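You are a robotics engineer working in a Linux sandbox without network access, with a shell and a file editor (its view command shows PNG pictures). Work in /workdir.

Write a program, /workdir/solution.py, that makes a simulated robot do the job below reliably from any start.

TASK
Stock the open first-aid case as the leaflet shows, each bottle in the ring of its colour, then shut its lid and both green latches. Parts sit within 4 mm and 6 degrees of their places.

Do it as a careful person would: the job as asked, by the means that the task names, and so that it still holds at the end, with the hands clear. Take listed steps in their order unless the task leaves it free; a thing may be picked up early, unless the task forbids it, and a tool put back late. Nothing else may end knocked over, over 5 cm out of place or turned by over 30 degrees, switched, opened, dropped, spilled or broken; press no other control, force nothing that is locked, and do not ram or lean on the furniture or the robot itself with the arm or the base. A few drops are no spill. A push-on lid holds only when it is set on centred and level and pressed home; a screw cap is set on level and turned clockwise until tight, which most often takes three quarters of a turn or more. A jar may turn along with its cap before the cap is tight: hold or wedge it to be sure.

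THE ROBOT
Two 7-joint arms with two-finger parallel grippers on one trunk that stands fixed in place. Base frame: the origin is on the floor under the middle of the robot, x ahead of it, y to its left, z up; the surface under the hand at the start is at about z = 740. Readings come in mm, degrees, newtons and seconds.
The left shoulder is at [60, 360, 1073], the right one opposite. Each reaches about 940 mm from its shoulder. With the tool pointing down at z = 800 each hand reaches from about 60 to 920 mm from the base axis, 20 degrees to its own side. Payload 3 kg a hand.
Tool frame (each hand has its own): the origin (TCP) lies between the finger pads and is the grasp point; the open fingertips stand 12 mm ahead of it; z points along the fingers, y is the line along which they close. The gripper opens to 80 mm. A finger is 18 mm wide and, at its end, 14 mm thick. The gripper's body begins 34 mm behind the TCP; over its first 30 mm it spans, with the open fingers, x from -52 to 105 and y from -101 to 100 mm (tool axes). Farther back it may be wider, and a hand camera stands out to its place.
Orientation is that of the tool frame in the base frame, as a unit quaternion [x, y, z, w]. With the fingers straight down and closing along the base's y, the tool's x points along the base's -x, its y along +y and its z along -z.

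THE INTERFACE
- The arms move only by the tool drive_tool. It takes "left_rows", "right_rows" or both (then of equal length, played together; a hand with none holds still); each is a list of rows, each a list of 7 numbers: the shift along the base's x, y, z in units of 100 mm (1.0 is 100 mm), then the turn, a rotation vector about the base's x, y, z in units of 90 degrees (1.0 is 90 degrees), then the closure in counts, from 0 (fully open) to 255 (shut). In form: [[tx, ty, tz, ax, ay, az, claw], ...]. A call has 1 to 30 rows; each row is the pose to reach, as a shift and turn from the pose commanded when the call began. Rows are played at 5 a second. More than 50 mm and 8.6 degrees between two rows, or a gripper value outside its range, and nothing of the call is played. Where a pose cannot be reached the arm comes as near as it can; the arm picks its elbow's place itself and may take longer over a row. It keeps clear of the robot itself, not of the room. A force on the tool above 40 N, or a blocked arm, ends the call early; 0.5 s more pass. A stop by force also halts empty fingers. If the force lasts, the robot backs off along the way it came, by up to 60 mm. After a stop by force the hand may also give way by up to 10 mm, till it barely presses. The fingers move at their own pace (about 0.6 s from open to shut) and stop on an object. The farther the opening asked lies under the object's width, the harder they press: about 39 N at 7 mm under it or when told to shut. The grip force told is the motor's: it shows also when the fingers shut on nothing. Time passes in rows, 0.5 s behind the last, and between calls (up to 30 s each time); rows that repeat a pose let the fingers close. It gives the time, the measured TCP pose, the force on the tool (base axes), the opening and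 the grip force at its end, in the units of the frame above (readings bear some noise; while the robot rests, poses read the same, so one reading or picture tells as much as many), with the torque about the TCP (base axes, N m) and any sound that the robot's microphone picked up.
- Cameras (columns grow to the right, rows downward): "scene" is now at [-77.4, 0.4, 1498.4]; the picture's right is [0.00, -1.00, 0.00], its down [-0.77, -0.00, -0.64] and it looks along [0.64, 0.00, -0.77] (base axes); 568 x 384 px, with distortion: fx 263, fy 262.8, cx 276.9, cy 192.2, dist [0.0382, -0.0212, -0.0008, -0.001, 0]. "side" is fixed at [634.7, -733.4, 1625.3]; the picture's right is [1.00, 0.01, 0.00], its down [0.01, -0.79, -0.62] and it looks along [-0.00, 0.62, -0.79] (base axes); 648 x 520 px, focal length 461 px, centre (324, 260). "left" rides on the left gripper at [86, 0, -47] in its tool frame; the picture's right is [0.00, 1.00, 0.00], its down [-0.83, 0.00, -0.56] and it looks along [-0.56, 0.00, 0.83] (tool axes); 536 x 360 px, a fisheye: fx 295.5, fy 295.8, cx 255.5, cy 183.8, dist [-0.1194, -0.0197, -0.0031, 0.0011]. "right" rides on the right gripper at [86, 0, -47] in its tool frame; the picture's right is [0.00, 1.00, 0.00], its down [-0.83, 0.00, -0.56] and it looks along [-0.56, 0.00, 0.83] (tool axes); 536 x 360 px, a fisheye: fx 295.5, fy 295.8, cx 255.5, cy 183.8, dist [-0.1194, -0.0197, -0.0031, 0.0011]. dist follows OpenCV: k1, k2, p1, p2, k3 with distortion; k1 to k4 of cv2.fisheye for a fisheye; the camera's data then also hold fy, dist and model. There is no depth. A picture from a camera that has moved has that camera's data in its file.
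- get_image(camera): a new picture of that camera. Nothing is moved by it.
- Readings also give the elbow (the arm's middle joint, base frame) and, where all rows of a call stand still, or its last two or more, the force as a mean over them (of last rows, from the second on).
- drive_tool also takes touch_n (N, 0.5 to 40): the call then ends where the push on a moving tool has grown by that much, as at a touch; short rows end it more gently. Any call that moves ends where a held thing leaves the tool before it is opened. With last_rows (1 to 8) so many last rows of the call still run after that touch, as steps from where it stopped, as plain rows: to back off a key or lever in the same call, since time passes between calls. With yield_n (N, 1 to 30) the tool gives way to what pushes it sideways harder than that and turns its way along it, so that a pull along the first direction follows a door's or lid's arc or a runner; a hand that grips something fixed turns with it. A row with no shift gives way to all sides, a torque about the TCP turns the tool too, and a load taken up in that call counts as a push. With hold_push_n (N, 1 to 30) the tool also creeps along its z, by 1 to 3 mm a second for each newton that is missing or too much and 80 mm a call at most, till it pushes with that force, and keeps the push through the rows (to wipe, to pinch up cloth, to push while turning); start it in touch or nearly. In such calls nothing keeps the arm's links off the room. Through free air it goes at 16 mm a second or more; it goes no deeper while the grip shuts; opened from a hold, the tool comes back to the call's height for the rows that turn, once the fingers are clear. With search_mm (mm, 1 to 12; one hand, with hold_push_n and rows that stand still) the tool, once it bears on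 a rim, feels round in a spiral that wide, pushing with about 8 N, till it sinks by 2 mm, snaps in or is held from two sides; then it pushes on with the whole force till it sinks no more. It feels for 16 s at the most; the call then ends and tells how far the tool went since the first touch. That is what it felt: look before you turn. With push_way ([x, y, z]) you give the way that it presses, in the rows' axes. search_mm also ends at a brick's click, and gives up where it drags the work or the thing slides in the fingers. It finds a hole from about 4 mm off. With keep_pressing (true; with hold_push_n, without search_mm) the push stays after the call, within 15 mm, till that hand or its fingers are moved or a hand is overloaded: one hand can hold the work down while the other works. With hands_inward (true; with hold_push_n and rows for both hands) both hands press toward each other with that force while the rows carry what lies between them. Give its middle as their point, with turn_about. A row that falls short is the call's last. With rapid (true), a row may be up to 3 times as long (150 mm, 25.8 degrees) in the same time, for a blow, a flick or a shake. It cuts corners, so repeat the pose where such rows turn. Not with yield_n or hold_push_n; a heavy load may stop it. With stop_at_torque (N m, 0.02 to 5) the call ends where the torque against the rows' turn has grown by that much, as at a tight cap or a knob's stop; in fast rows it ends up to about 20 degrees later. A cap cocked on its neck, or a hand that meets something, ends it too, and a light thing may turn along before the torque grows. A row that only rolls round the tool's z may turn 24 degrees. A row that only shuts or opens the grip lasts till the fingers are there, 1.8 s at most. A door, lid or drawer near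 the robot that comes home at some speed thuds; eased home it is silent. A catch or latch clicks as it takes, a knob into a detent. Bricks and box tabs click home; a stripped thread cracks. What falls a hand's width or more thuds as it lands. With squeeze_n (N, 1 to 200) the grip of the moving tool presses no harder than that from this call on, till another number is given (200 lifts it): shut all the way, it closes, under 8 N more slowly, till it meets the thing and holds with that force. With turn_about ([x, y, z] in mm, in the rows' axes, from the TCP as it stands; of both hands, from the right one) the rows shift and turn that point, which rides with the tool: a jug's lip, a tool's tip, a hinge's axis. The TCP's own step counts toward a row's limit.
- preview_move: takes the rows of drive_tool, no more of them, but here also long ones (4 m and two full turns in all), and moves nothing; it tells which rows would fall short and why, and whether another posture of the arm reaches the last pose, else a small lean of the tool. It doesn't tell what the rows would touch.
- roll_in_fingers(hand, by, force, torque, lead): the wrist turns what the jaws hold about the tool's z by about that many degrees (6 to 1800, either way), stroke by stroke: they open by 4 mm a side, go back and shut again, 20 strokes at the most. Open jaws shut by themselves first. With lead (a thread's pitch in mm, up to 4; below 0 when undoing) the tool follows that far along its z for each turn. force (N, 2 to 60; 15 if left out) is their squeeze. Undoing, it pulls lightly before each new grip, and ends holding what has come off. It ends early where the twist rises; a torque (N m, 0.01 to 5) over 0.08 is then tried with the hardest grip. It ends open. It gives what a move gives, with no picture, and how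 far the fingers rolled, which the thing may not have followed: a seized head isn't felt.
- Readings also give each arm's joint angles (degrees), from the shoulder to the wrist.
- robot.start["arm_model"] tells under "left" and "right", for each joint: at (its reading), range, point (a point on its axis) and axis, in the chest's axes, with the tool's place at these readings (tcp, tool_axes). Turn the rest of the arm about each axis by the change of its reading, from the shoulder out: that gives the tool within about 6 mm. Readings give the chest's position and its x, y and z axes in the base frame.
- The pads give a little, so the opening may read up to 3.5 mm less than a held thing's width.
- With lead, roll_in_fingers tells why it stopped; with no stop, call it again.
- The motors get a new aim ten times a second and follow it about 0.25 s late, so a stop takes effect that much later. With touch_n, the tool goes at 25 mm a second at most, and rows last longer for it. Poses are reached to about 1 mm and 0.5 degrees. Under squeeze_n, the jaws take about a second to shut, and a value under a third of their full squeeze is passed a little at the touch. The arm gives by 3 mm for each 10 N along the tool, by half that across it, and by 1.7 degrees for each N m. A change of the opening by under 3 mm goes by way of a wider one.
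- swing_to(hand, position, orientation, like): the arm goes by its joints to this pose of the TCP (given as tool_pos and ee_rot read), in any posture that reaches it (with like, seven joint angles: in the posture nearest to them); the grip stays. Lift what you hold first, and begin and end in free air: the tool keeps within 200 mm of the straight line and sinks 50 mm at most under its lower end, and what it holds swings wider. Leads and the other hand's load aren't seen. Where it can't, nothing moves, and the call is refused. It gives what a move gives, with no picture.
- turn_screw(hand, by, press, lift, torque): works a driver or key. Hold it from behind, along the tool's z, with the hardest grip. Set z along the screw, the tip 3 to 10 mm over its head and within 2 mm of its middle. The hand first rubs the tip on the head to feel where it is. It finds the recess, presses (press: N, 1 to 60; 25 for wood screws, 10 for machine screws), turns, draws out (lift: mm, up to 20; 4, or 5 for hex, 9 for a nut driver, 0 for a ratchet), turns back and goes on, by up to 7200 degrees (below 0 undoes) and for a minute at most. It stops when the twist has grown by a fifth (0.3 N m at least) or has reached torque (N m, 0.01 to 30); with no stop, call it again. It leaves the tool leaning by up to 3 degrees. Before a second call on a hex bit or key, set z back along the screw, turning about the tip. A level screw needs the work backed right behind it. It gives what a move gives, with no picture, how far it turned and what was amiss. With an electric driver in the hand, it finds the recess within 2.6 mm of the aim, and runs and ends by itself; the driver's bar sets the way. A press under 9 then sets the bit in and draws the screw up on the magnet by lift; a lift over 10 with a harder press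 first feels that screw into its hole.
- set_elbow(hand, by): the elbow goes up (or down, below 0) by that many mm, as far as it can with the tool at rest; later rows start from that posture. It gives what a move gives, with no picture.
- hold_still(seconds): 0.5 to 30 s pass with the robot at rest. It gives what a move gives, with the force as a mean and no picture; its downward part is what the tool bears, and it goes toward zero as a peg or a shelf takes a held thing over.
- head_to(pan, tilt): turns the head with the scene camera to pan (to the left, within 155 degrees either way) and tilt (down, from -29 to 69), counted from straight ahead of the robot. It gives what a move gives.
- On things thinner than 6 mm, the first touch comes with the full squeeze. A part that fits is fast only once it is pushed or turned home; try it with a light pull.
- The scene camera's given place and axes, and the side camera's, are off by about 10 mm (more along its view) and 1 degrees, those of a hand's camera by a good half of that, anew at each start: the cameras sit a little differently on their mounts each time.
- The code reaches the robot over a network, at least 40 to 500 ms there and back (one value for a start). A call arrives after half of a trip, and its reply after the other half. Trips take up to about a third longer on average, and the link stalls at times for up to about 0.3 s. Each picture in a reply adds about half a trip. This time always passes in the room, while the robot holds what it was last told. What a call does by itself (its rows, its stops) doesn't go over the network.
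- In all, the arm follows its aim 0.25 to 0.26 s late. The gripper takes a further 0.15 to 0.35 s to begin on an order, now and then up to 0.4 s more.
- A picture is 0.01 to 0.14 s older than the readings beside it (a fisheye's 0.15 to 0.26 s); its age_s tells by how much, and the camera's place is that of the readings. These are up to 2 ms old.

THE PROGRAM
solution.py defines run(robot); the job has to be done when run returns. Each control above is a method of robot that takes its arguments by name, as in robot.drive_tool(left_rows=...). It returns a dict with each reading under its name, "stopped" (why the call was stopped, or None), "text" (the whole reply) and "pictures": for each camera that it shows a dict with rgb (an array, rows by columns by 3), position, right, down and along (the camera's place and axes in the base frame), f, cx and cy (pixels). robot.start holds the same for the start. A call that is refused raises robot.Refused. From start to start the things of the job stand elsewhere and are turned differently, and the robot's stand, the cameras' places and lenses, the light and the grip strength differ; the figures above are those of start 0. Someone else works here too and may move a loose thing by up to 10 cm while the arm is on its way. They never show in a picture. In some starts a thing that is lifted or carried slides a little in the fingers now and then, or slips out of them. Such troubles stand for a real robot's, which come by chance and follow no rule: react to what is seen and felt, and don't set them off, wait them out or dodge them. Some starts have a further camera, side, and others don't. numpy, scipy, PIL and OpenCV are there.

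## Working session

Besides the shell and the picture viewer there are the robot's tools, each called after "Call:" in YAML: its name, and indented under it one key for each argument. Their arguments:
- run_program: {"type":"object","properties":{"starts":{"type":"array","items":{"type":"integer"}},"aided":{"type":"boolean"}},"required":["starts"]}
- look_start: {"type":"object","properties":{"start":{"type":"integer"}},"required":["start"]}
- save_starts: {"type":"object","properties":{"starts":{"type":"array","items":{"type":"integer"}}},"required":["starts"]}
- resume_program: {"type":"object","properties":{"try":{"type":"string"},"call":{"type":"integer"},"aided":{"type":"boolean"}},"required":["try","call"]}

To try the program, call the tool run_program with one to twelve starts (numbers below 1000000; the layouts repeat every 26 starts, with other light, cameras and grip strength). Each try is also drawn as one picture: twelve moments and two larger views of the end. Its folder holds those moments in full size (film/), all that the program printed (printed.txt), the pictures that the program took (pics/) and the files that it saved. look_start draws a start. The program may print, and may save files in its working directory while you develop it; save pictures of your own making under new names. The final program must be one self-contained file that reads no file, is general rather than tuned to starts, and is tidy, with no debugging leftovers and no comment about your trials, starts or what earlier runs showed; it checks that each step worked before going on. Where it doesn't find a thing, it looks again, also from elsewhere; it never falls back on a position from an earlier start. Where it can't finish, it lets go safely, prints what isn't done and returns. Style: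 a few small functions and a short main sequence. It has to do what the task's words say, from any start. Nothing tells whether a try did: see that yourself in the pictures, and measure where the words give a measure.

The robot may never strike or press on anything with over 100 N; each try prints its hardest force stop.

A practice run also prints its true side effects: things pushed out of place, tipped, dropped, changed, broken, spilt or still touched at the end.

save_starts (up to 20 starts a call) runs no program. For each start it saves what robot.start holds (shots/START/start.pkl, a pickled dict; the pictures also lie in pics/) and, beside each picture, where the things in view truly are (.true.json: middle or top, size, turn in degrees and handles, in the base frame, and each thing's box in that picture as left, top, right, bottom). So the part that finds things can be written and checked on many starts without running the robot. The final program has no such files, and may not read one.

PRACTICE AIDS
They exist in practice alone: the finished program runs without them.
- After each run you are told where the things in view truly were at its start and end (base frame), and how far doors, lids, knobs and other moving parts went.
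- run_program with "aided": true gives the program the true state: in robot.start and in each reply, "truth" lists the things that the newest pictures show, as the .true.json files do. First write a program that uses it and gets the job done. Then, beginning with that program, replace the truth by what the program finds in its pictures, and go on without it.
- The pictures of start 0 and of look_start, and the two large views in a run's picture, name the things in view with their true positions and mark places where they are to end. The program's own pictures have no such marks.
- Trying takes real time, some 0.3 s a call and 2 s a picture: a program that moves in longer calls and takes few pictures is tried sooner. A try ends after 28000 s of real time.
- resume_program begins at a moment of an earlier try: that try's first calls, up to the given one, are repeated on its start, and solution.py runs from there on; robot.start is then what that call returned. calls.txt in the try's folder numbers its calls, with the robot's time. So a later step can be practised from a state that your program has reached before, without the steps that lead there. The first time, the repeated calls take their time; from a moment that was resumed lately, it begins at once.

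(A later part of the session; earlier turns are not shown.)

```bash
cd /workdir && cat src/f_find.py src/g_plan.py
```

```text
# ---------------------------------------------------------------- finding things

HUES = {                                      # logs of red / green, blue / green and brightness, and their spreads
    "wood": (0.24, -0.41, -0.5, 0.05, 0.07, 0.5), "white": (0.01, -0.01, -0.1, 0.05, 0.07, 0.5),
    "mint": (-0.085, -0.055, -0.3, 0.04, 0.05, 0.6), "green": (-0.6, -0.58, -1.0, 0.25, 0.13, 0.7),
    "teal": (-0.65, -0.02, -1.3, 0.22, 0.1, 0.6), "blue": (-0.3, 0.34, -0.6, 0.22, 0.14, 0.7),
    "yellow": (0.16, -1.2, -0.2, 0.07, 0.4, 0.6), "brown": (0.48, -0.5, -1.3, 0.12, 0.2, 0.45),
    "pink": (0.39, -0.15, -0.6, 0.07, 0.09, 0.6), "beige": (0.135, -0.2, 0.08, 0.03, 0.04, 0.18)}
WHITE_OVER_WOOD = np.array([1.55, 1.88, 2.78])
WORKTOP = np.array([(200, -720), (1080, 760)])
CELL, LAYER = 4.0, 8.0


def table_grid(area, height=0.0, cell=CELL):
    x, y = np.meshgrid(*[np.arange(low, high, cell) for low, high in np.transpose(area)], indexing="ij")
    return np.dstack([x, y, np.full(x.shape, TABLE + height)])


def usual_colour(views, points, others):
    points = points.reshape(-1, 3)
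    return np.median(np.vstack([sample(view.rgb, view.project(points[view.sees(points, others)])) for view in views]), axis=0)


def likeness(view, rgb):
    """How much pixels look like each of the named colours, from 0 to 1."""
    logs = np.log(rgb / view.arm.white + 0.04, dtype=np.float32)
    traits = logs[..., 0] - logs[..., 1], logs[..., 2] - logs[..., 1], logs.max(-1)
    odds = np.stack([(1 + sum(((trait - hue[index]) / hue[index + 3]) ** 2 for index, trait in enumerate(traits)) / 4) ** -4
                     for hue in HUES.values()], axis=-1)
    return odds / (odds.sum(-1, keepdims=True) + 0.002)


def agreement(part, views, others):
    """How well the pictures show the part's colours where they would be in sight, from 0 to 1."""
    shape, stride = part.shape, len(part.shape.skin) // 1500 + 1
    points, normals = moved(part.pose, shape.skin[::stride]), shape.normals[::stride] @ part.pose[:3, :3].T
    expected = shape.colours[::stride, None] == np.array(list(HUES))
    alike, areas = np.zeros(len(HUES)), np.full(len(HUES), 1e-9)
    for view in views:
        facing = (unit(view.eye - points) * normals).sum(1) - 0.2
        seen = facing > 0
        seen[seen] = view.sees(points[seen], [part, *others])
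        alike += facing[seen] @ (expected[seen] * likeness(view, sample(view.rgb, view.project(points[seen]))))
        areas += facing[seen] @ expected[seen]
    return np.exp(np.average(np.log(alike / areas + 0.01), weights=np.sqrt(areas)))


class ColourMap:
    """For each spot over an area of the table, how much the pictures agree that it has a colour."""

    def __init__(self, views, area, screens=()):
        self.views, self.area, self.layers = views, area, {}
        self.stacks = [(likeness(view, view.rgb) * 255).astype(np.uint8) for view in views]
        self.trusts = [view.open.copy() for view in views]
        for (view, trust), part in product(zip(views, self.trusts), screens):
            hull = cv2.convexHull(view.project(moved(part.pose, part.shape.rims[:, :3])).astype(np.int32))
            trust *= cv2.fillConvexPoly(np.ones_like(trust), hull, 0.03)

    def layer(self, colour, level):
        if level not in self.layers:
            spots, total, whole = table_grid(self.area, level * LAYER), 0, 0.001
            for view, stack, trust in zip(self.views, self.stacks, self.trusts):
                pixels = view.project(spots)
                weight = sample(trust, pixels) * (400 / norm(spots - view.eye, axis=2).astype(np.float32)) ** 4
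                total, whole = total + sample(stack, pixels) * weight[..., None], whole + weight
            self.layers[level] = dict(zip(HUES, np.moveaxis(total, 2, 0).copy() / whole / 255))
        return self.layers[level][colour]

    def share(self, colour, points):
        """For each spot, how much of a colour the points meet when they are shifted there."""
        cells = np.round(points / (CELL, CELL, LAYER)).astype(int)
        (rows, columns), rim = self.layer(colour, cells[0, 2]).shape, abs(cells[:, :2]).max()
        total = np.zeros((rows + 2 * rim, columns + 2 * rim), np.float32)
        for row, column, level in cells:
            total[rim - row:, rim - column:][:rows, :columns] += self.layer(colour, level)
        return total[rim:, rim:][:rows, :columns] / len(cells)

    def guesses(self, shape, lie, yaws, allowed, count):
        """The likeliest poses of a shape that lies on the table in a given way: its colours
        should be where it is, and not round it."""
        points, chance = moved(lie, shape.skin), np.random.default_rng(0)
        upper = (shape.normals @ lie[2, :3] > -0.3) & (points[:, 2] > 1) & (shape.colours != "plain")
        colours, areas = np.unique(shape.colours[upper], return_counts=True)
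        low, high = points[upper].min(0), points[upper].max(0)
        around = outline(*((high - low)[:2] / 2 + 12), 12, 12)[0] + (low + high)[:2] / 2
        spots = table_grid(self.area)
        scores = np.tile(allowed(spots).astype(np.float32), (len(yaws), 1, 1))
        for colour, weight in zip(colours, areas ** 0.5 / (areas ** 0.5).sum()):
            inside = chance.choice(points[upper & (shape.colours == colour)], 80)
            outside = np.c_[around, np.full(len(around), np.percentile(inside[:, 2], 70))]
            for score, yaw in zip(scores, yaws):
                contrast = self.share(colour, moved(turn(z=yaw), inside)) - 0.7 * self.share(colour, moved(turn(z=yaw), outside))
                score *= np.maximum(contrast, 0.01) ** weight
        poses = []
        for _ in range(count):
            index, row, column = np.unravel_index(scores.argmax(), scores.shape)
            poses.append(shift(*spots[row, column]) @ turn(z=yaws[index]) @ lie)
            alike = abs((yaws - yaws[index] + 180) % 360 - 180) < 50
            scores[np.multiply.outer(alike, norm(spots - spots[row, column], axis=2) < 15 + (high - low)[:2].min() / 3)] = 0
        return poses


def nearest_views(views, point, others, count=4):
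    """The pictures that show a point best."""
    return sorted(views, key=lambda view: norm(view.eye - point) + 1000 * (not view.sees(point[None], [])[0])
                  + 400 * (not view.sees(point[None], others)[0]))[:count]


# ---------------------------------------------------------------- planning moves

def tightness(room):
    return 12 / (np.maximum(room, 0) + 1)


def best_postures(space, pose):
    """The cost and posture of the easiest few clear ways to hold the tool at a pose."""
    postures = space.arm.chain.postures(pose)
    costs = space.arm.awkwardness(postures) + abs(postures - space.arm.posture).max(1) / 200
    easiest = np.argsort(costs)[:40]
    if not len(easiest):
        return []
    rooms = space.link_room(postures[easiest])
    costs = costs[easiest] + tightness(rooms / 2)
    return [(costs[index], postures[easiest[index]]) for index in np.argsort(costs) if rooms[index] > 0][:5:2]


def lifts(space, posture):
    """Clear paths up from a posture, to several heights, with their lengths."""
    chain = space.arm.chain
    pose = chain.tool(posture)
    inward = unit((chain.shoulder - pose[:3, 3]) * [1, 1, 0])
    enough = min(space.room(posture[None], -99) - 1, 2)
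    found = [(0, posture[None])]
    for height in (50, 110, 180, 260, 350):
        for back in (0, 50, 120) * bool(pose[2, 3] + height < TABLE + 560):
            path = chain.follow(posture, shift(*(UP * height + inward * back)) @ pose)
            if path is not None and space.room(path[::-2], enough) >= enough:
                found.append((height + back, path))
                break
    return found


def travel(space, posture):
    """Takes the arm to a posture by the lowest clear way: up, across by its joints, and down."""
    arm, space = space.arm, space.as_it_stands()
    ways = sorted(product(lifts(space, arm.posture), lifts(space, posture)), key=lambda way: way[0][0] + way[1][0])
    for enough, ((_, up), (_, down)) in product((AMPLE, 12, 5), ways):
        sweep = abs(down[-1] - up[-1])
        if space.room(np.linspace(up[-1], down[-1], int(sweep @ [4, 3, 3, 3, 2, 2, 1] / 10) + 2), enough) >= enough:
            arm.move(*[arm.chain.tool(top) for top in up[1:][-1:]])
            for stop in np.linspace(up[-1], down[-1], int((sweep * [2, 2, 2, 2, 2, 2, 1]).max() / 140) + 2)[1:]:
                arm.swing(stop)
            arm.move(*[arm.chain.tool(end) for end in down[:-1][:1]])
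            return
    raise Trouble("there is no clear way for the arm")


def go_to(space, poses):
    """Takes the tool to the first of some poses that it can get to."""
    space = space.as_it_stands()
    for pose in poses:
        for _, posture in best_postures(space, pose)[:1]:
            if space.room(posture[None], 15) >= 15:
                return travel(space, posture)
    raise Trouble("the arm cannot get there")


class Approach:
    """A way into a tool pose: the shifts from the pose to pass and the postures on the way, outermost first."""

    def __init__(self, cost, shifts=(), postures=(), twin=None):
        self.cost, self.shifts, self.postures, self.twin = cost, shifts, postures, twin

    def __bool__(self):
        return len(self.shifts) > 0


def way_out(space, loaded, pose, posture, shifts):
    """The room and the postures on a way out of a pose. The load counts after the first leg."""
    room, postures = AMPLE, [posture]
    for index, step in enumerate(shifts):
        path = space.arm.chain.follow(postures[-1], shift(*step) @ pose)
        if path is None or room <= 0:
            return -1, None
        room = min(room, (loaded if index else space).room(path[1:]))
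        postures += list(path[1:])
    above = (loaded.hand_room(shift(*(shifts[-1] + UP * height)) @ pose) for height in range(40, 280, 45))
    return min(room, *above) if room > 0 else room, np.array(postures)


def best_approach(space, loaded, options, exits, bound):
    """The cheapest approach to any of some options, each a cost, a tool pose and the twin it is for."""
    best = Approach(bound)
    starts = [(cost + effort, pose, twin, posture) for cost, pose, twin in options
              for effort, posture in best_postures(space, pose)]
    for cost, pose, twin, posture in sorted(starts, key=lambda start: start[0])[:18]:
        for detour, shifts in exits(pose):
            if cost + detour + 1.5 < best.cost:
                room, postures = way_out(space, loaded, pose, posture, shifts)
                if room > 0 and cost + detour + tightness(room) < best.cost:
                    best = Approach(cost + detour + tightness(room), shifts[::-1], postures[::-1], twin)
    return best


def within_reach(arm, pose):
    return pose[2, 2] < -0.4 and abs(pose[2, 1]) < 0.135 and len(arm.chain.postures(pose)) > 0


RELEASE, HOPELESS = 3.4, 70.0


def pick_opening(width):
    return min(width + 16, 80)


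def pick_exits(pose):
    aside = [turn(z=yaw)[:3, 0] * far + UP * 50 for far in (70, 130) for yaw in range(0, 360, 45)]
    return [(0, [UP * 28, UP * 75]), (1, [UP * 28, UP * 28 - pose[:3, 2] * 70]), *[(3, [UP * 28, step]) for step in aside]]


def plan_pick(space, item, grip, bound):
    empty = space.with_hand(pick_opening(item.width))
    loaded = space.with_hand(item.width, moved(inv(grip), item.shape.skin[::3]))
    takes = [(cost, item.pose @ twin @ grip, twin) for cost, twin in item.takes]
    rooms = [(empty.hand_room(take[1]), *take) for take in takes if within_reach(space.arm, take[1])]
    options = [(cost + tightness(room), pose, twin) for room, cost, pose, twin in rooms if room > 0.5]
    return best_approach(empty, loaded, options, pick_exits, bound)


def release_height(space, item, pose):
    """How far above a tool pose the fingers first have room to let go, and that room; None if too high."""
    empty = space.with_hand(item.width + RELEASE)
    if empty.hand_room(shift(z=item.drop) @ pose) > 0.4:
        for height in range(0, item.drop + 1, 2):
            room = empty.hand_room(shift(z=height) @ pose)
            if room > 0.4:
                return height, room
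    return None


def plan_place(space, item, grip, frame, berths, bound=HOPELESS):
    """The approach for letting an item go over any of some berths in a frame."""
    def exits(pose):
        return [(0, [UP * max(TABLE + 125 - moved(pose, loaded.load)[:, 2].min(), 60)])]

    loaded = space.with_hand(item.width, moved(inv(grip), item.shape.skin[::3]))
    options = []
    for berth in berths:
        pose = frame @ berth @ grip
        release = within_reach(space.arm, pose) and release_height(space, item, pose)
        if release:
            options.append((release[0] / 4 + tightness(release[1]) / 3, shift(z=release[0]) @ pose, berth))
    return best_approach(space.with_hand(item.width + RELEASE), loaded, options, exits, bound)


def plan_fetch(space, item, direct, bound=HOPELESS):
    """The best grip on an item and the approach to it, or None. A direct grip also suits the item's seat."""
    best = None
    for cost, grip in item.grips:
        if cost + 7 > bound:
            break
        skin = moved(inv(grip), item.shape.skin)
        if space.with_hand(pick_opening(item.width)).clears(skin):
            pick = plan_pick(space, item, grip, bound - cost - 3)
            if pick and direct:
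                place = plan_place(space, item, grip, item.host.pose, item.berths, bound - cost - pick.cost)
                cost, pick = cost + place.cost, place and pick
            if pick:
                pick.cost += cost
                best, bound = (grip, pick), pick.cost - 1
    return best
```

```bash
cd /workdir && cat src/h_world.py src/i_way.py
```

```text
# ---------------------------------------------------------------- knowing where things are

HINGE, LATCH_PIVOT = shift(0, 90, 75), shift(0, -180.7, 17.8)
WALL_GAP = 16
TABLE_LOOKS = [(450, -360, 0, 85), (800, -360, 0, 68), (830, -70, 20, 57), (640, -400, -80, 75)]


class World:
    """Both arms, and all that has been seen on the table."""

    def __init__(self, robot):
        self.arms = left, right = Arm(robot, "left"), Arm(robot, "right")
        left.other, right.other = right, left
        self.case, self.rack = Part("case", CASE), Part("rack", RACK)
        self.lid = Part("lid", LID, base=self.case)
        self.latches = [Part("latch", LATCH, base=self.lid) for _ in SIDES]
        self.steps = leaflet_steps(self.case)
        self.items = sum(self.steps, [])
        self.furniture = np.zeros((0, 3))
        self.worktop = WORKTOP
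        self.lid_angle, self.latch_angles = None, None

    def set_lid(self, lid_angle, latch_angles):
        self.lid_angle, self.latch_angles = lid_angle, list(latch_angles)
        self.lid.offset = HINGE @ turn(x=-lid_angle)
        for latch, side, latch_angle in zip(self.latches, SIDES, latch_angles):
            latch.offset = shift(80 * side) @ LATCH_PIVOT @ turn(x=-latch_angle)

    def solids(self, *but):
        """The parts that hide what is behind them."""
        parts = [self.case, self.rack, *self.latches, *[item for item in self.items if not item.lost]]
        return [part for part in parts if part.offset is not None and part not in but]

    def kit(self):
        """The case and all that moves along with it."""
        return [self.case, self.lid, *self.latches, *[item for item in self.items if isinstance(item.base, Part)]]

    @contextmanager
    def supposing(self, pose):
        """For planning as if the case stood at another pose."""
        actual, self.case.pose = self.case.pose, pose
        try:
            yield
        finally:
            self.case.pose = actual

    def space(self, arm, *but):
        parts = self.solids(arm.held, *but) + [self.lid] * (self.lid.offset is not None and self.lid not in but)
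        return Space(arm, np.vstack([self.furniture] + [part.skin for part in parts]))

    def on_table(self, spots, margin=0):
        return ((spots[..., :2] > self.worktop[0] + margin) & (spots[..., :2] < self.worktop[1] - margin)).all(-1)

    def carrier(self):
        """The arm that holds something, if one does."""
        return next((arm for arm in self.arms if arm.held), None)

    def arms_for(self, point):
        return sorted(self.arms, key=lambda arm: norm(arm.chain.shoulder - point))


def park(world, arm):
    if abs(arm.posture - arm.parked).max() > 10:
        travel(world.space(arm), arm.parked)


def looks_at(world, arm, sights):
    """Pictures from those of some sights that the arm can get to; each is a point, a yaw, a dip and a distance."""
    views = []
    park(world, arm.other)
    if arm.claw and not arm.held:
        arm.jaws(80)
    for target, yaw, dip, distance in sights:
        poses = [arm.looking(np.array(target), yaw + aside, dip - flatter, distance + back) for aside, back, flatter
                 in product((0, 25, -25), (0, 70, 150), (0, 12, 24))]
        try:
            go_to(world.space(arm), poses)
            views.append(arm.look())
        except Trouble:
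            continue
    return views


def rating(part, views, others, freedom=FLAT, axes=np.eye(3)):
    """Fits a part to the pictures, and tells how well its edges and colours agree with them."""
    return refine(part, views, others, freedom, axes) * agreement(part, views, others)


def greenness(views, points):
    """How green the pictures are at each row of points."""
    total, count = 0, 1e-6
    for view in views:
        pixels = view.project(points)
        red, green, blue = np.moveaxis(sample(view.rgb, pixels) / view.arm.white + 0.04, -1, 0)
        seen = sample(view.open, pixels)
        total, count = total + (np.clip(np.log(green / np.maximum(red, blue)), 0, 0.3) * seen).sum(-1), count + seen.sum(-1)
    return total / count / 0.3


def find_lid(world, views):
    """Reads the angles of the lid and its latches off their green, and tells how much of it there was."""
    lids, flaps = np.arange(0, 125.0), np.arange(0, 106.0, 3)
    flap = np.array(list(product((-18, 0, 18), [0], spread(-38, -2, 6))))
    flap = np.array([[moved(shift(80 * side) @ LATCH_PIVOT @ turn(x=-by), flap) for by in flaps] for side in SIDES])
    poses = [world.case.pose @ HINGE @ turn(x=-by) for by in lids]
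    rims = greenness(views, np.array([moved(pose, LID_RIM.rims[::3, :3]) for pose in poses]))
    latches = greenness(views, np.array([moved(pose, flap) for pose in poses]))
    scores = 2 * rims + latches.max(2).mean(1)
    world.set_lid(lids[scores.argmax()], [np.median(flaps[row >= row.max() * 0.97]) for row in latches[scores.argmax()]])
    return scores.max()


def find_case(world, views):
    """Finds the case anywhere on the table. Its lid tells its back from its front."""
    case, found = world.case, []
    for case.pose in ColourMap(views, WORKTOP).guesses(CASE, np.eye(4), np.arange(0, 180, 4), world.on_table, 4):
        share = refine(case, views, [], FLAT * 2.5)
        for case.pose in [case.pose @ twin for twin in TWO_WAYS]:
            found.append((share * find_lid(world, views), case.pose))
    score, case.pose = max(found, key=lambda guess: guess[0])
    find_lid(world, views)
    return score


def case_sights(world, arm):
    return [(world.case.middle, yaw * arm.mirror, dip, 400) for yaw, dip in ((-70, 80), (10, 62), (100, 70))]


def meet_the_case(world):
    """Finds the case, and calibrates the hands' cameras on it. Gives the pictures taken."""
    views = []
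    for arm in world.arms:
        arm.move(shift(z=max(TABLE + 440 - arm.pose[2, 3], 0)) @ arm.pose)
    for x, yaw in ((540, 55), (600, 0), (450, 100)):
        for arm in world.arms:
            views += looks_at(world, arm, [((x, 30, TABLE), yaw * arm.mirror, 64, 590)])
            own = [view for view in views if view.arm is arm]
            arm.white = usual_colour(own, table_grid([(300, -500), (900, 500)], cell=15), []) * WHITE_OVER_WOOD
            find_pads(own)
        if find_case(world, views) > 0.4:
            break
    else:
        raise Trouble("the case is nowhere to be seen")
    for arm in world.arms[::-1]:
        views += looks_at(world, arm, case_sights(world, arm) + table_sights(arm))
        own = [view for view in views if view.arm is arm]
        floor = moved(world.case.pose, table_grid([(-110, -55), (110, 55)], 3 - TABLE, 8))
        arm.white = usual_colour(own, floor, [world.case, world.lid])
        find_pads(own)
    refine(world.case, views, [], FLAT * 1.5)
    if calibrate(views, [world.case], (8, 6, 5, 4, 3, 3, 2, 2, 1.5, 1.5)) < 0.35:
        raise Trouble("the cameras could not be calibrated")
    find_lid(world, views)
    world.case.lost = False
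    return views


def table_sights(arm, aside=0):
    return [((x, y * arm.mirror, TABLE), (yaw + aside) * arm.mirror, dip, 420 / np.sin(np.radians(dip)))
            for x, y, yaw, dip in TABLE_LOOKS]


def tried(world, views, shape, pose, freedom, axes):
    """The rating of a shape near a guessed pose, and the pose that fits best there."""
    part, others = Part("guess", shape, pose), [world.case, *world.latches]
    return rating(part, nearest_views(views, part.middle, others + [world.lid]), others, freedom, axes), part.pose


def candidates(world, colours, shape, lies, is_round):
    """The ratings and poses of the places where a shape may lie, best first."""
    found = []
    for lie in lies:
        yaws = np.zeros(1) if is_round and abs(lie[2, 2]) > 0.5 else np.arange(0, 360, 6)
        freedom = FLAT * np.r_[0.8 + abs(lie[:2, :3]) @ shape.size / 70, 1, 1, 1, 1.2 if len(yaws) > 1 else 0.001]
        found += [tried(world, colours.views, shape, pose, freedom, (pose @ inv(lie))[:3, :3])
                  for pose in colours.guesses(shape, lie, yaws, world.on_table, 6)]
    return sorted(found, key=lambda guess: -guess[0])


def is_taken(world, shape, pose):
    """Whether something else is known to be where a shape would be."""
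    points = moved(pose, shape.skin[::7])
    return any((part.shape.distance(moved(inv(part.pose), points)) < 3).mean() > 0.3 for part in world.solids())


def find_items(world, colours, items, upright, enough):
    """Seeks lost items in a colour map, large ones first."""
    for item in sorted(items, key=lambda item: -norm(item.shape.size)):
        for score, pose in candidates(world, colours, item.shape, item.lies[:1 if upright else None], item.round):
            if score > enough and not is_taken(world, item.shape, pose):
                item.base, item.pose, item.lost = None, pose, False
                break


def find_rack(world, colours, enough):
    """Finds the rack with its dividers, taking care not to mistake one of them for the other."""
    _, pose = candidates(world, colours, FULL_RACK, ONE_WAY, False)[0]
    score, pose = max((tried(world, colours.views, FULL_RACK, pose @ shift(x, y) @ twin, FLAT * [3, 1, 1, 1, 1, 1], pose[:3, :3])
                       for x, y, twin in product((0, 25, -25), (0, 50, -50), TWO_WAYS)), key=lambda guess: guess[0])
    if score > enough:
        world.rack.pose = pose
        for divider, side in zip(world.items, SIDES):
            divider.pose, divider.lost = pose @ shift(0, 25 * side, 6), False


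def blobs(mask, width):
    """A mask without what is narrower than a width."""
    return cv2.morphologyEx(mask.astype(np.uint8), cv2.MORPH_OPEN, np.ones((int(width / CELL) | 1,) * 2))


def map_worktop(world, colours):
    wood = table_grid(WORKTOP)[blobs(colours.layer("wood", 0) > 0.25, 40) > 0, :2]
    world.worktop = np.array([wood.min(0), wood.max(0)])


def map_furniture(world, colours):
    """Takes the table's far and left ends for walls, and all else on it that is neither wood nor known for heaps."""
    spots, (far, left) = table_grid(WORKTOP), world.worktop[1] + WALL_GAP
    heights = spread(TABLE, TABLE + 800, 16)
    walls = [*product([far], spread(WORKTOP[0, 1], left, 16), heights[:30]), *product(spread(0, far, 16), [left], heights)]
    known = cKDTree(np.vstack([part.skin for part in world.solids() + [world.lid]])[:, :2])
    unknown = known.query(spots[..., :2], distance_upper_bound=16)[0] > 15
    strange = 1 - blobs(1 - blobs((colours.layer("wood", 0) < 0.1) & unknown & (spots[..., 0] > 320), 24), 50)
    tops = np.clip((distance_transform_edt(strange, (CELL, CELL * 5)) - CELL) * 1.75, 46, 280)
    heaps = (spots + tops[..., None] * UP)[::2, ::2][strange[::2, ::2] > 0]
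    heaps = heaps[(heaps[:, :2] < world.worktop[1] - 8).all(1)]
    world.furniture = np.vstack([walls, heaps, heaps - UP * 15, heaps - UP * 30])


def take_stock(world, views):
    """Finds everything on the table."""
    colours = ColourMap(views, WORKTOP, [world.case, world.lid])
    map_worktop(world, colours)
    find_rack(world, colours, 0.2)
    find_items(world, colours, world.items[2:], True, 0.15)
    map_furniture(world, colours)


# ---------------------------------------------------------------- making way

WALL_GRIPS = pitched([(0, shift(-38, -81.85, 79) @ twin @ downward()) for twin in TWO_WAYS])
WALL_OPENING = 12


def slide_path(start, end):
    step = step_to(start, end)
    return [nudged(start, step * share) for share in spread(0, 1, 1 / (norm(step * [1, 1, 0, 0, 0, 4]) / 15 + 1))]


def case_stands(world, fixed):
    """The poses that the case can be slid to, nearest first, each with the loose items that are in the way.
    Those with none come first."""
    start, kit = world.case.pose, world.kit()
    own = cKDTree(moved(inv(start), np.vstack([world.case.skin, world.lid.skin])))
    loose = [item for item in world.solids(*kit, *fixed) if isinstance(item, Item)]
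    groups = [np.vstack([world.furniture] + [part.skin[::5] for part in world.solids(*kit, *loose)])] + [item.skin[::5] for item in loose]
    points, firsts = np.vstack(groups), np.cumsum([0] + [len(group) for group in groups[:-1]])

    def gaps(pose):
        return np.minimum.reduceat(own.query(moved(inv(pose), points), distance_upper_bound=25)[0], firsts)

    least, crowded = np.minimum(gaps(start) - 1, 15), []
    steps = [np.array([x, y, 0, 0, 0, yaw]) for x, y, yaw in product(range(-320, 161, 40), range(-200, 201, 40), range(-60, 61, 20))]
    for step in sorted(steps, key=lambda step: norm(step * [1, 1, 0, 0, 0, 4]))[1:]:
        pose = nudged(start, step)
        handy = max(norm((pose[:3, 3] - arm.chain.shoulder)[:2]) for arm in world.arms) < 770
        if handy and world.on_table(moved(pose, CASE.rims[:, :3]), 20).all() and gaps(pose)[0] > 15:
            hit = np.any([gaps(between) < least for between in slide_path(start, pose)], axis=0)
            if not hit.any():
                yield pose, []
            elif not hit[0]:
                crowded.append((pose, [item for item, is_hit in zip(loose, hit[1:]) if is_hit]))
    yield from sorted(crowded, key=lambda stand: sum(norm(item.shape.size) for item in stand[1]))


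def plan_slide(world, arm, goal):
    """The grip on the case's front wall and the approach to it by which an arm can slide it to a pose, or None."""
    start = world.case.pose
    before = world.space(arm).with_hand(WALL_OPENING)
    with world.supposing(goal):
        after = world.space(arm).with_hand(WALL_OPENING)
    for _, grip in WALL_GRIPS[:10]:
        if min(before.hand_room(start @ grip), after.hand_room(goal @ grip)) > 1:
            approach = best_approach(before, before, [(0, start @ grip, None)], lambda _: [(0, [UP * 20, UP * 75])], HOPELESS)
            if approach and can_slide(world, arm, approach.postures[-1], grip, slide_path(start, goal)):
                return grip, approach
    return None


def can_slide(world, arm, posture, grip, poses):
    for pose, lift in [(pose, 0) for pose in poses[::-3][::-1]] + [(poses[-1], 60)]:
        path = arm.chain.follow(posture, shift(z=lift) @ pose @ grip)
        with world.supposing(pose):
            if path is None or world.space(arm).with_hand(WALL_OPENING).room(path[-1:]) < 1:
                return False
        posture = path[-1]
    return True


def plan_way(world, items):
    """Seeks a stand for the case where it no longer keeps an arm from one of some items. Gives the items that
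    are in the way, the stand, and the arm, grip and approach for sliding it there; or None."""
    kit, picks = world.kit(), []
    for item, arm in product(items, world.arms):
        space = world.space(arm, item, *kit)
        for cost, grip in item.grips[:0 if item in kit else None]:
            if sum(pick[:2] == (item, arm) for pick in picks) < 6:
                picks += [(item, arm, pick.postures[::-3]) for pick in [plan_pick(space, item, grip, 30 - cost)] if pick]
    for pose, in_the_way in case_stands(world, items) if picks else ():
        with world.supposing(pose):
            points = np.vstack([part.skin for part in kit])
            spaces = {arm: Space(arm, points) for arm in world.arms}
            helps = any(spaces[arm].with_hand(pick_opening(item.width)).room(postures, 12) >= 12 for item, arm, postures in picks)
        for arm in world.arms_for(world.case.middle) * helps:
            plan = plan_slide(world, arm, pose)
            if plan:
                return in_the_way, pose, arm, *plan
    return None
```

```bash
cd /workdir && cat src/j_handle.py src/k_stock.py z_dev.py
```

```text
# ---------------------------------------------------------------- handling one item

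IN_HAND = np.array([5, 0.5, 5, 0.7, 6, 1])
STEADY = np.array([0.5, 0.3, 0.05, 0.2, 0.2, 0.3])
LOOSE = np.array([5, 5, 5, 5, 5, 4.0])


def flat_freedom(part):
    upright = part.round and abs(part.pose[2, 2]) > 0.5
    return FLAT * [1, 1, 1, 1, 1, 0.001 if upright else 1]


def spot(world, part, views, enough=0.2):
    """Measures anew a part that rests on something. Tells whether it is still about where it was."""
    before, others = part.pose, world.solids(part)
    score = track(part, views, others, flat_freedom(part)) * agreement(part, views, others)
    log("spot", part, views, score, step_to(before, part.pose))
    if score < enough:
        part.pose = before
    return score >= enough


def in_sight(world, part, view):
    """Whether a picture should show a good deal of a part."""
    return len(view.edges(part, world.solids(part) + [world.lid])[0]) > 0.15 * len(part.shape.rims)


def watch_table(world, view, *but):
    """Marks as lost the items on the table that a picture should show and doesn't."""
    for item in world.items:
        if not item.lost and item.base is None and item not in but and norm(view.eye - item.middle) < 350:
            if in_sight(world, item, view):
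                score = agreement(item, [view], world.solids(item) + [world.lid])
                if score < 0.3:
                    log("watch", item, [view], score)
                item.lost = score < 0.08


def watch_hosts(world, item, views):
    """Measures anew what an item is to go into."""
    for host in dict.fromkeys([world.case, item.host]):
        if any(in_sight(world, host, view) for view in views) and not spot(world, host, views):
            world.case.lost = True
            raise Trouble(f"the {host.name} is not where it was")


def watch_load(world, arm, views):
    """Measures how the held item sits in the fingers; it may have slid."""
    item, others, axes = arm.held, world.solids(arm.held), arm.pose[:3, :3]
    before = item.pose
    steady = refine(item, views, others, STEADY, axes, ()), item.pose
    share = track(item, views, others, IN_HAND, axes)
    log("load", item, views, steady[0], step_to(inv(arm.pose) @ before, inv(arm.pose) @ steady[1]), share, step_to(inv(arm.pose) @ before, item.offset))
    if share < steady[0] + 0.12:
        item.pose = steady[1]


def holds(arm, item):
    return abs(arm.width + 1 - item.width) < min(4, item.width * 0.6)


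def come_to(world, arm, part, grip, approach):
    """Brings the tool to a grip on a part, looking at the part on the way in."""
    travel(world.space(arm), approach.postures[0])
    planned = part.centred
    for step in approach.shifts:
        arm.move(shift(*step) @ part.pose @ grip, pace=5, rest=1, touch_n=5)
        view = arm.look()
        part.lost = not spot(world, part, [view])
        watch_table(world, view, part)
        if part.lost or norm(step_to(planned, part.centred)) > 7:
            raise Trouble(f"the {part.name} is not where it was")
    arm.move(part.pose @ grip, pace=3, rest=2, touch_n=4)


def pick_up(world, arm, item, grip, approach):
    arm.jaws(pick_opening(item.width))
    come_to(world, arm, item, approach.twin @ grip, approach)
    arm.jaws(0)
    log("grip", item, [], arm.width, step_to(arm.pose, arm.aim))
    if not holds(arm, item):
        arm.jaws(pick_opening(item.width))
        item.lost = True
        raise Trouble(f"the fingers missed the {item.name}")
    arm.held, item.base, item.offset = item, arm, inv(grip)
    first, *rest = [shift(*step) @ arm.aim for step in approach.shifts[::-1]]
    arm.move(first, pace=4)
    arm.move(*rest, pace=10)


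def entry_height(space, item, goal):
    """How far above a pose an item that is lowered first comes close to anything."""
    near = space.points[space.tree.query_ball_point(moved(goal, item.shape.middle), norm(item.shape.size) / 2 + 70)]
    return next((height for height in range(90, 0, -2)
                 if item.shape.distance(moved(inv(shift(z=height) @ goal), near)).min() < 2.5), 0)


PROBES = [(0, 0), (0, 0)] + [turn(z=yaw)[:2, 0] * far for far, by in ((0.9, 90), (1.8, 60)) for yaw in range(0, 360, by)]


def second_opinion(world, arm):
    """A picture of what an arm holds, taken by the other arm; none if that finds no place for it."""
    item, helper = arm.held, arm.other
    toward = np.degrees(np.arctan2(*(item.middle - helper.chain.shoulder)[1::-1]))
    poses = [helper.looking(item.middle, toward + aside, dip, distance)
             for distance, dip, aside in product((280, 340, 400), (45, 35), (0, -25, 25, -50, 50))]
    clear = [pose for pose in poses if not world.lid.hides((pose @ helper.mount)[:3, 3], item.middle[None])[0]]
    try:
        go_to(world.space(helper), clear + poses)
    except Trouble:
        return []
    return [helper.look()]


def insert(world, arm, berth):
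    """Lowers the held item into its host. Where it meets a rim, it is lifted and tried again a little aside."""
    item = arm.held

    def over(height, aside=(0, 0)):
        return shift(*aside, height) @ item.host.pose @ berth @ inv(item.offset)

    def measure(views):
        watch_load(world, arm, views)
        watch_hosts(world, item, views)

    measure([arm.look()])
    entry = entry_height(world.space(arm), item, item.host.pose @ berth)
    for attempt, aside in enumerate(PROBES):
        release = release_height(world.space(arm), item, over(0))
        if not release:
            raise Trouble(f"the fingers have no room to let the {item.name} go")
        arm.move(over(max(entry, release[0]) + 4, aside), pace=5, rest=2, touch_n=8)
        measure([arm.look()] + (second_opinion(world, arm) if attempt else []))
        arm.move(over(max(entry, release[0]) + 1, aside), pace=1, rest=3)
        log("over", item, [], step_to(arm.pose, arm.aim))
        stopped = arm.drive(over(release[0] + 0.3, aside), pace=2, rest=1, touch_n=4 + attempt / 2)
        left = (arm.pose - over(release[0]))[2, 3]
        log("down", item, [], attempt, entry, release[0], left, arm.force, stopped and stopped[:30])
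        if not holds(arm, item):
            raise Trouble(f"the {item.name} has slipped out")
        if left < 1.5:
            return
        arm.move(shift(z=6) @ arm.pose, pace=2)
    raise Trouble(f"the {item.name} does not go in")


def let_go(world, arm):
    """Opens the fingers as far as there is room, and lifts them clear."""
    item, space = arm.held, world.space(arm)
    item.put_on(None)
    arm.held = None
    arm.jaws(item.width + next((more for more in (14, 8) if space.with_hand(item.width + more).hand_room(arm.pose) > 1.5), RELEASE))
    arm.move(shift(z=30) @ arm.aim, pace=4)


def inspect(world, item, views):
    """Measures an item that should rest in its host. It is lost if it is not about there."""
    others, before = world.solids(item), item.pose
    level = track(item, views, others, flat_freedom(item)), item.pose
    share = track(item, views, others, LOOSE)
    log("insp", item, views, level[0], step_to(inv(item.host.pose) @ before, inv(item.host.pose) @ level[1])[[0, 1, 5]], share, item.miss(), agreement(item, views, others))
    if share < level[0] + 0.15:
        share, item.pose = level
    item.lost = share * agreement(item, views, others) < 0.12


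def put_in(world, arm, approach):
    """Takes the held item to its seat, and looks at how it sits there."""
    item = arm.held
    travel(world.space(arm), approach.postures[0])
    insert(world, arm, approach.twin)
    let_go(world, arm)
    item.base, item.offset = item.host, approach.twin
    views = [arm.look()]
    arm.move(shift(z=45) @ arm.aim, pace=12)
    inspect(world, item, views + [arm.look()])


def spare_spots(world, arm, item, taken):
    """Free spots on the table well within an arm's reach, the roomiest and nearest first."""
    spots = table_grid([(280, -480), (800, 480)], cell=25).reshape(-1, 3)
    radius = norm(item.shape.size) / 2
    things = np.vstack([world.space(arm, item).points[::3], *taken])
    rooms = cKDTree(things[:, :2]).query(spots[:, :2])[0] - radius
    reaches = norm((spots - arm.chain.shoulder)[:, :2], axis=1)
    costs = norm(spots - item.middle, axis=1) / 8 - np.minimum(rooms, 60)
    fit = (rooms > 5) & (reaches > 330) & (reaches < 700) & world.on_table(spots, radius + 40)
    return spots[fit][np.argsort(costs[fit])]


def set_aside(world, arm, taken=()):
    """Sets the held item down on a free spot of the table, off some points that are taken."""
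    item, space = arm.held, world.space(arm)
    for place in spare_spots(world, arm, item, taken)[:12]:
        frame, grip = shift(*place), inv(item.offset)
        rolls = sorted(item.twins, key=lambda twin: abs((item.lies[0] @ twin @ grip)[2, 1]) + (item.lies[0] @ twin @ grip)[2, 2])
        approach = plan_place(space, item, grip, frame, [twin @ item.lies[0] @ rolls[0] for twin in ROUND])
        if approach:
            travel(space, approach.postures[0])
            watch_load(world, arm, [arm.look()])
            pose = frame @ approach.twin @ inv(item.offset)
            arm.move(shift(z=12) @ pose, pace=12)
            arm.drive(shift(z=-1) @ pose, pace=1.5, touch_n=3)
            let_go(world, arm)
            item.pose = frame @ approach.twin
            return
    raise Trouble(f"there is no free spot for the {item.name}")


def slide_case(world, goal, arm, grip, approach):
    """Pinches the case's front wall and slides it over the table."""
    arm.jaws(WALL_OPENING)
    come_to(world, arm, world.case, grip, approach)
    arm.jaws(0)
    world.case.put_on(arm)
    stopped = arm.drive(*[pose @ grip for pose in slide_path(world.case.pose, goal)], pace=5, rest=2, touch_n=25)
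    world.case.put_on(None)
    log("slid", world.case, [], arm.force, arm.width, stopped)
    arm.jaws(WALL_OPENING)
    arm.move(shift(z=90) @ arm.aim, pace=8)
    world.case.lost = not spot(world, world.case, [arm.look()])


def drag(world, arm, item, step):
    """Presses the shut fingertips on a pack and draws it along by a step. Tells whether there was a way to."""
    def shifted(pose):
        return nudged(item.centred, step) @ inv(item.centred) @ pose

    space = world.space(arm, item).with_hand(0)
    grips = [shift(z=item.shape.size[2] + 15) @ twin @ downward() for twin in ROUND]
    rooms = [min(space.hand_room(item.pose @ grip), space.hand_room(shifted(item.pose @ grip))) for grip in grips]
    options = [(tightness(room), item.pose @ grip, grip) for room, grip in zip(rooms, grips) if room > 3.5]
    approach = best_approach(space, space, options, lambda _: [(0, [UP * 60])], HOPELESS)
    if approach:
        arm.jaws(0)
        come_to(world, arm, item, approach.twin, approach)
        arm.drive(shift(z=-6) @ arm.aim, pace=0.7, touch_n=3)
        stopped = arm.drive(shifted(shift(z=-2) @ arm.pose), pace=max(norm(step) / 15, 1), rest=2)
        log("drag", item, [], step, arm.force, stopped)
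        item.nudge(step)
        arm.move(shift(z=50) @ arm.aim, pace=8)
        item.lost = not spot(world, item, [arm.look()])
    return bool(approach)


# ---------------------------------------------------------------- stocking the case

def seek(world, items, attempt):
    """Looks for lost items: first where they last were, then all over the table and from other sides."""
    for item in [item for item in items if item.offset is not None]:
        middle = np.r_[item.middle[:2], TABLE]
        arm = world.arms_for(middle)[0]
        toward = np.degrees(np.arctan2(*(middle - arm.chain.shoulder)[1::-1])) + 20 * (attempt % 3)
        views = looks_at(world, arm, [(middle, toward + aside, dip, 360) for aside, dip in ((-60, 65), (0, 80), (60, 65))])
        find_items(world, ColourMap(views, middle[:2] + [[-200], [200]], [world.case]), [item], False, 0.25)
        log("seek", item, views, item.lost, item.middle - middle)
    if any(item.lost for item in items):
        views = [view for arm in world.arms for view in looks_at(world, arm, table_sights(arm, (40, -40, 0)[attempt % 3]))]
        colours = ColourMap(views, WORKTOP, [world.case, world.lid])
        if world.rack.offset is None:
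            find_rack(world, colours, 0.25)
        find_items(world, colours, [item for item in items if item.lost], False, 0.15)


def fetch(world, items, direct):
    """Picks up the first of some items that there is a way to. Tells whether there was one."""
    for rank, item in product((0, 1), items):
        arm = world.arms_for(item.middle)[rank]
        plan = plan_fetch(world.space(arm, item), item, direct, 45)
        if plan:
            log("plan", item, [], arm.side, direct, plan[1].cost, plan[0][:3, 3])
            park(world, arm.other)
            pick_up(world, arm, item, *plan)
            return True
    return False


def make_way(world, items):
    """Slides the case out of the way to one of some items, or sets aside a thing that keeps it from that."""
    plan = plan_way(world, items)
    if plan:
        in_the_way, goal, arm, *rest = plan
        log("way", items[0], [], [item.name for item in in_the_way], step_to(world.case.pose, goal))
        if not in_the_way:
            park(world, arm.other)
            slide_case(world, goal, arm, *rest)
        elif fetch(world, in_the_way, False):
            own = moved(inv(world.case.pose), np.vstack([world.case.skin, world.lid.skin])[::20])
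            set_aside(world, world.carrier(), [moved(pose, own) for pose in slide_path(world.case.pose, goal)])
    return bool(plan)


def shove(world, items):
    """Draws a pack that lies in the case onto its seat, or one on the table toward the case."""
    for item, rank in product([item for item in items if item.shape in (CARTON, WIPES)], (0, 1)):
        if item.base is None:
            step = np.r_[unit((world.case.middle - item.middle)[:2]) * 45, 0, 0, 0, 0]
        else:
            step = min((step_to(item.pose, item.host.pose @ item.seat @ twin) for twin in item.twins), key=norm) * [1, 1, 0, 0, 0, 1]
        arm = world.arms_for(item.middle)[rank]
        park(world, arm.other)
        if drag(world, arm, item, step):
            return True
    return False


def advance(world, waiting, attempt):
    """Does the next thing that brings some waiting items nearer to their seats."""
    arm = world.carrier()
    lost = [item for item in world.items if item.lost]
    if arm:
        park(world, arm.other)
        item = arm.held
        approach = item in waiting and plan_place(world.space(arm), item, inv(item.offset), item.host.pose, item.berths)
        put_in(world, arm, approach) if approach else set_aside(world, arm)
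    elif lost:
        seek(world, lost, attempt)
    elif not (shove(world, [item for item in waiting if item.base]) or fetch(world, waiting, True) or fetch(world, waiting, False)
              or shove(world, waiting) or make_way(world, waiting)):
        raise Trouble("there is no way to get at the " + waiting[0].name)


def regroup(world):
    """After trouble: notes what has left the fingers, and lifts the hands a little."""
    for arm in world.arms:
        if arm.held and not holds(arm, arm.held):
            arm.held.put_on(None)
            arm.held.lost, arm.held = True, None
        ways = lifts(world.space(arm), arm.posture)
        if arm.pose[2, 3] < TABLE + 200:
            arm.drive(arm.chain.tool(ways[1][1][-1]) if ways[1:] else shift(z=25) @ arm.pose, pace=5, touch_n=10)


def stock(world):
    """Works through the leaflet."""
    for attempt in range(70):
        waiting = next(filter(None, ([item for item in step if not item.seated] for step in world.steps)), None)
        if not waiting:
            return
        try:
            advance(world, waiting, attempt)
        except Trouble as trouble:
            log("TROUBLE", waiting[0], [], str(trouble))
            regroup(world)
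    raise Trouble("too many attempts have failed")


def run(robot):
    world = World(robot)
    log("world", world, [])
    take_stock(world, meet_the_case(world))
    log("stock", world.case, [], [item.name for item in world.items if item.lost], world.lid_angle)
    stock(world)
    for arm in world.arms:
        park(world, arm)


import pickle,time,traceback
np.set_printoptions(suppress=True,precision=1,linewidth=200)
DEV=dict(rec=[],t=0,truth={},bad=0,lines=[])
def fmt(a):
    if isinstance(a,np.ndarray): return '['+' '.join(f'{x:.1f}' for x in a)+']'
    return f'{a:.2f}' if isinstance(a,(float,np.floating)) else str(a)
def log(tag,part,views,*a):
    if tag=='world': DEV['w']=part;return
    w=DEV['w'];e=''
    if DEV['truth'] and tag in('spot','insp','over','down','load') and part.offset is not None:
        ws=part.name.split();c=[t for t in DEV['truth'] if all(x in t['name'] for x in ws)]
        m=moved(part.pose,(0,2.5,40)) if part.name=='case' else part.middle
        if c and tag not in('over','down'): e=' err'+fmt(min((m-t['centre'] for t in c),key=norm))
    line=f"{DEV['t']:.0f}s #{len(DEV['rec'])} {tag} {part.name} "+' '.join(map(fmt,a))+e;DEV['lines'].append(line)
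    parts=[w.case,w.rack,w.lid,*w.latches,*w.items]
    DEV['rec'].append(dict(line=line,tag=tag,idx=parts.index(part) if part in parts else None,views=[v.meta for v in views],poses=[None if p.offset is None else p.pose for p in parts] if w.case.offset is not None else None,
        lost=[p.lost for p in parts],bases=[parts.index(p.base) if p.base in parts else getattr(p.base,'side',None) for p in parts],arms=[(x.posture,x.pose,x.width,x.mount,x.white) for x in w.arms],truth=DEV['truth'],lid=(w.lid_angle,w.latch_angles)))
    if tag.isupper(): print(line[:150])
    if tag in('TROUBLE','seek'):
        DEV['bad']+=1
        if DEV['bad']>MAXBAD: raise RuntimeError('dev stop')
MAXBAD=7
_note=Arm.note
def note(self,reply):
    DEV['t']=reply['time_s']
    for l in reply['text'].splitlines():
        if l.startswith('heard'): DEV['lines'].append(f"{DEV['t']:.0f}s {l}")
    if reply['stopped']: DEV['lines'].append(f"{DEV['t']:.0f}s stopped: {reply['stopped']} w={reply[self.side+'_gripper_width']} at {reply[self.side+'_tool_pos']}")
    return _note(self,reply)
Arm.note=note
def look(self):
    self.note(self.robot.hold_still(seconds=0.5));r=self.robot.get_image(camera=self.side);DEV['truth']=r.get('truth') or {}
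    p=r['pictures'][self.side];view=View(p,self);view.meta=dict(pic=p,side=self.side,pose=self.pose,width=self.width);self.pose=view.tool
    DEV.setdefault('views',[]).append(view.meta);return view
Arm.look=look
_run=run
def run(robot):
    t0=time.time();c0=time.process_time()
    try: _run(robot)
    except Exception: print(traceback.format_exc()[-700:])
    w=DEV['w'];print('END',round(DEV['t']),'real',round(time.time()-t0),'cpu',round(time.process_time()-c0),'open:',[i.name for i in w.items if not i.seated][:3])
    open('log.txt','w').write('\n'.join(DEV['lines'])+'\n');pickle.dump(dict(rec=DEV['rec'],views=DEV.get('views'),furniture=w.furniture,worktop=w.worktop,start={k:v for k,v in robot.start.items() if k!='pictures'}),open('rec.pkl','wb'))
```

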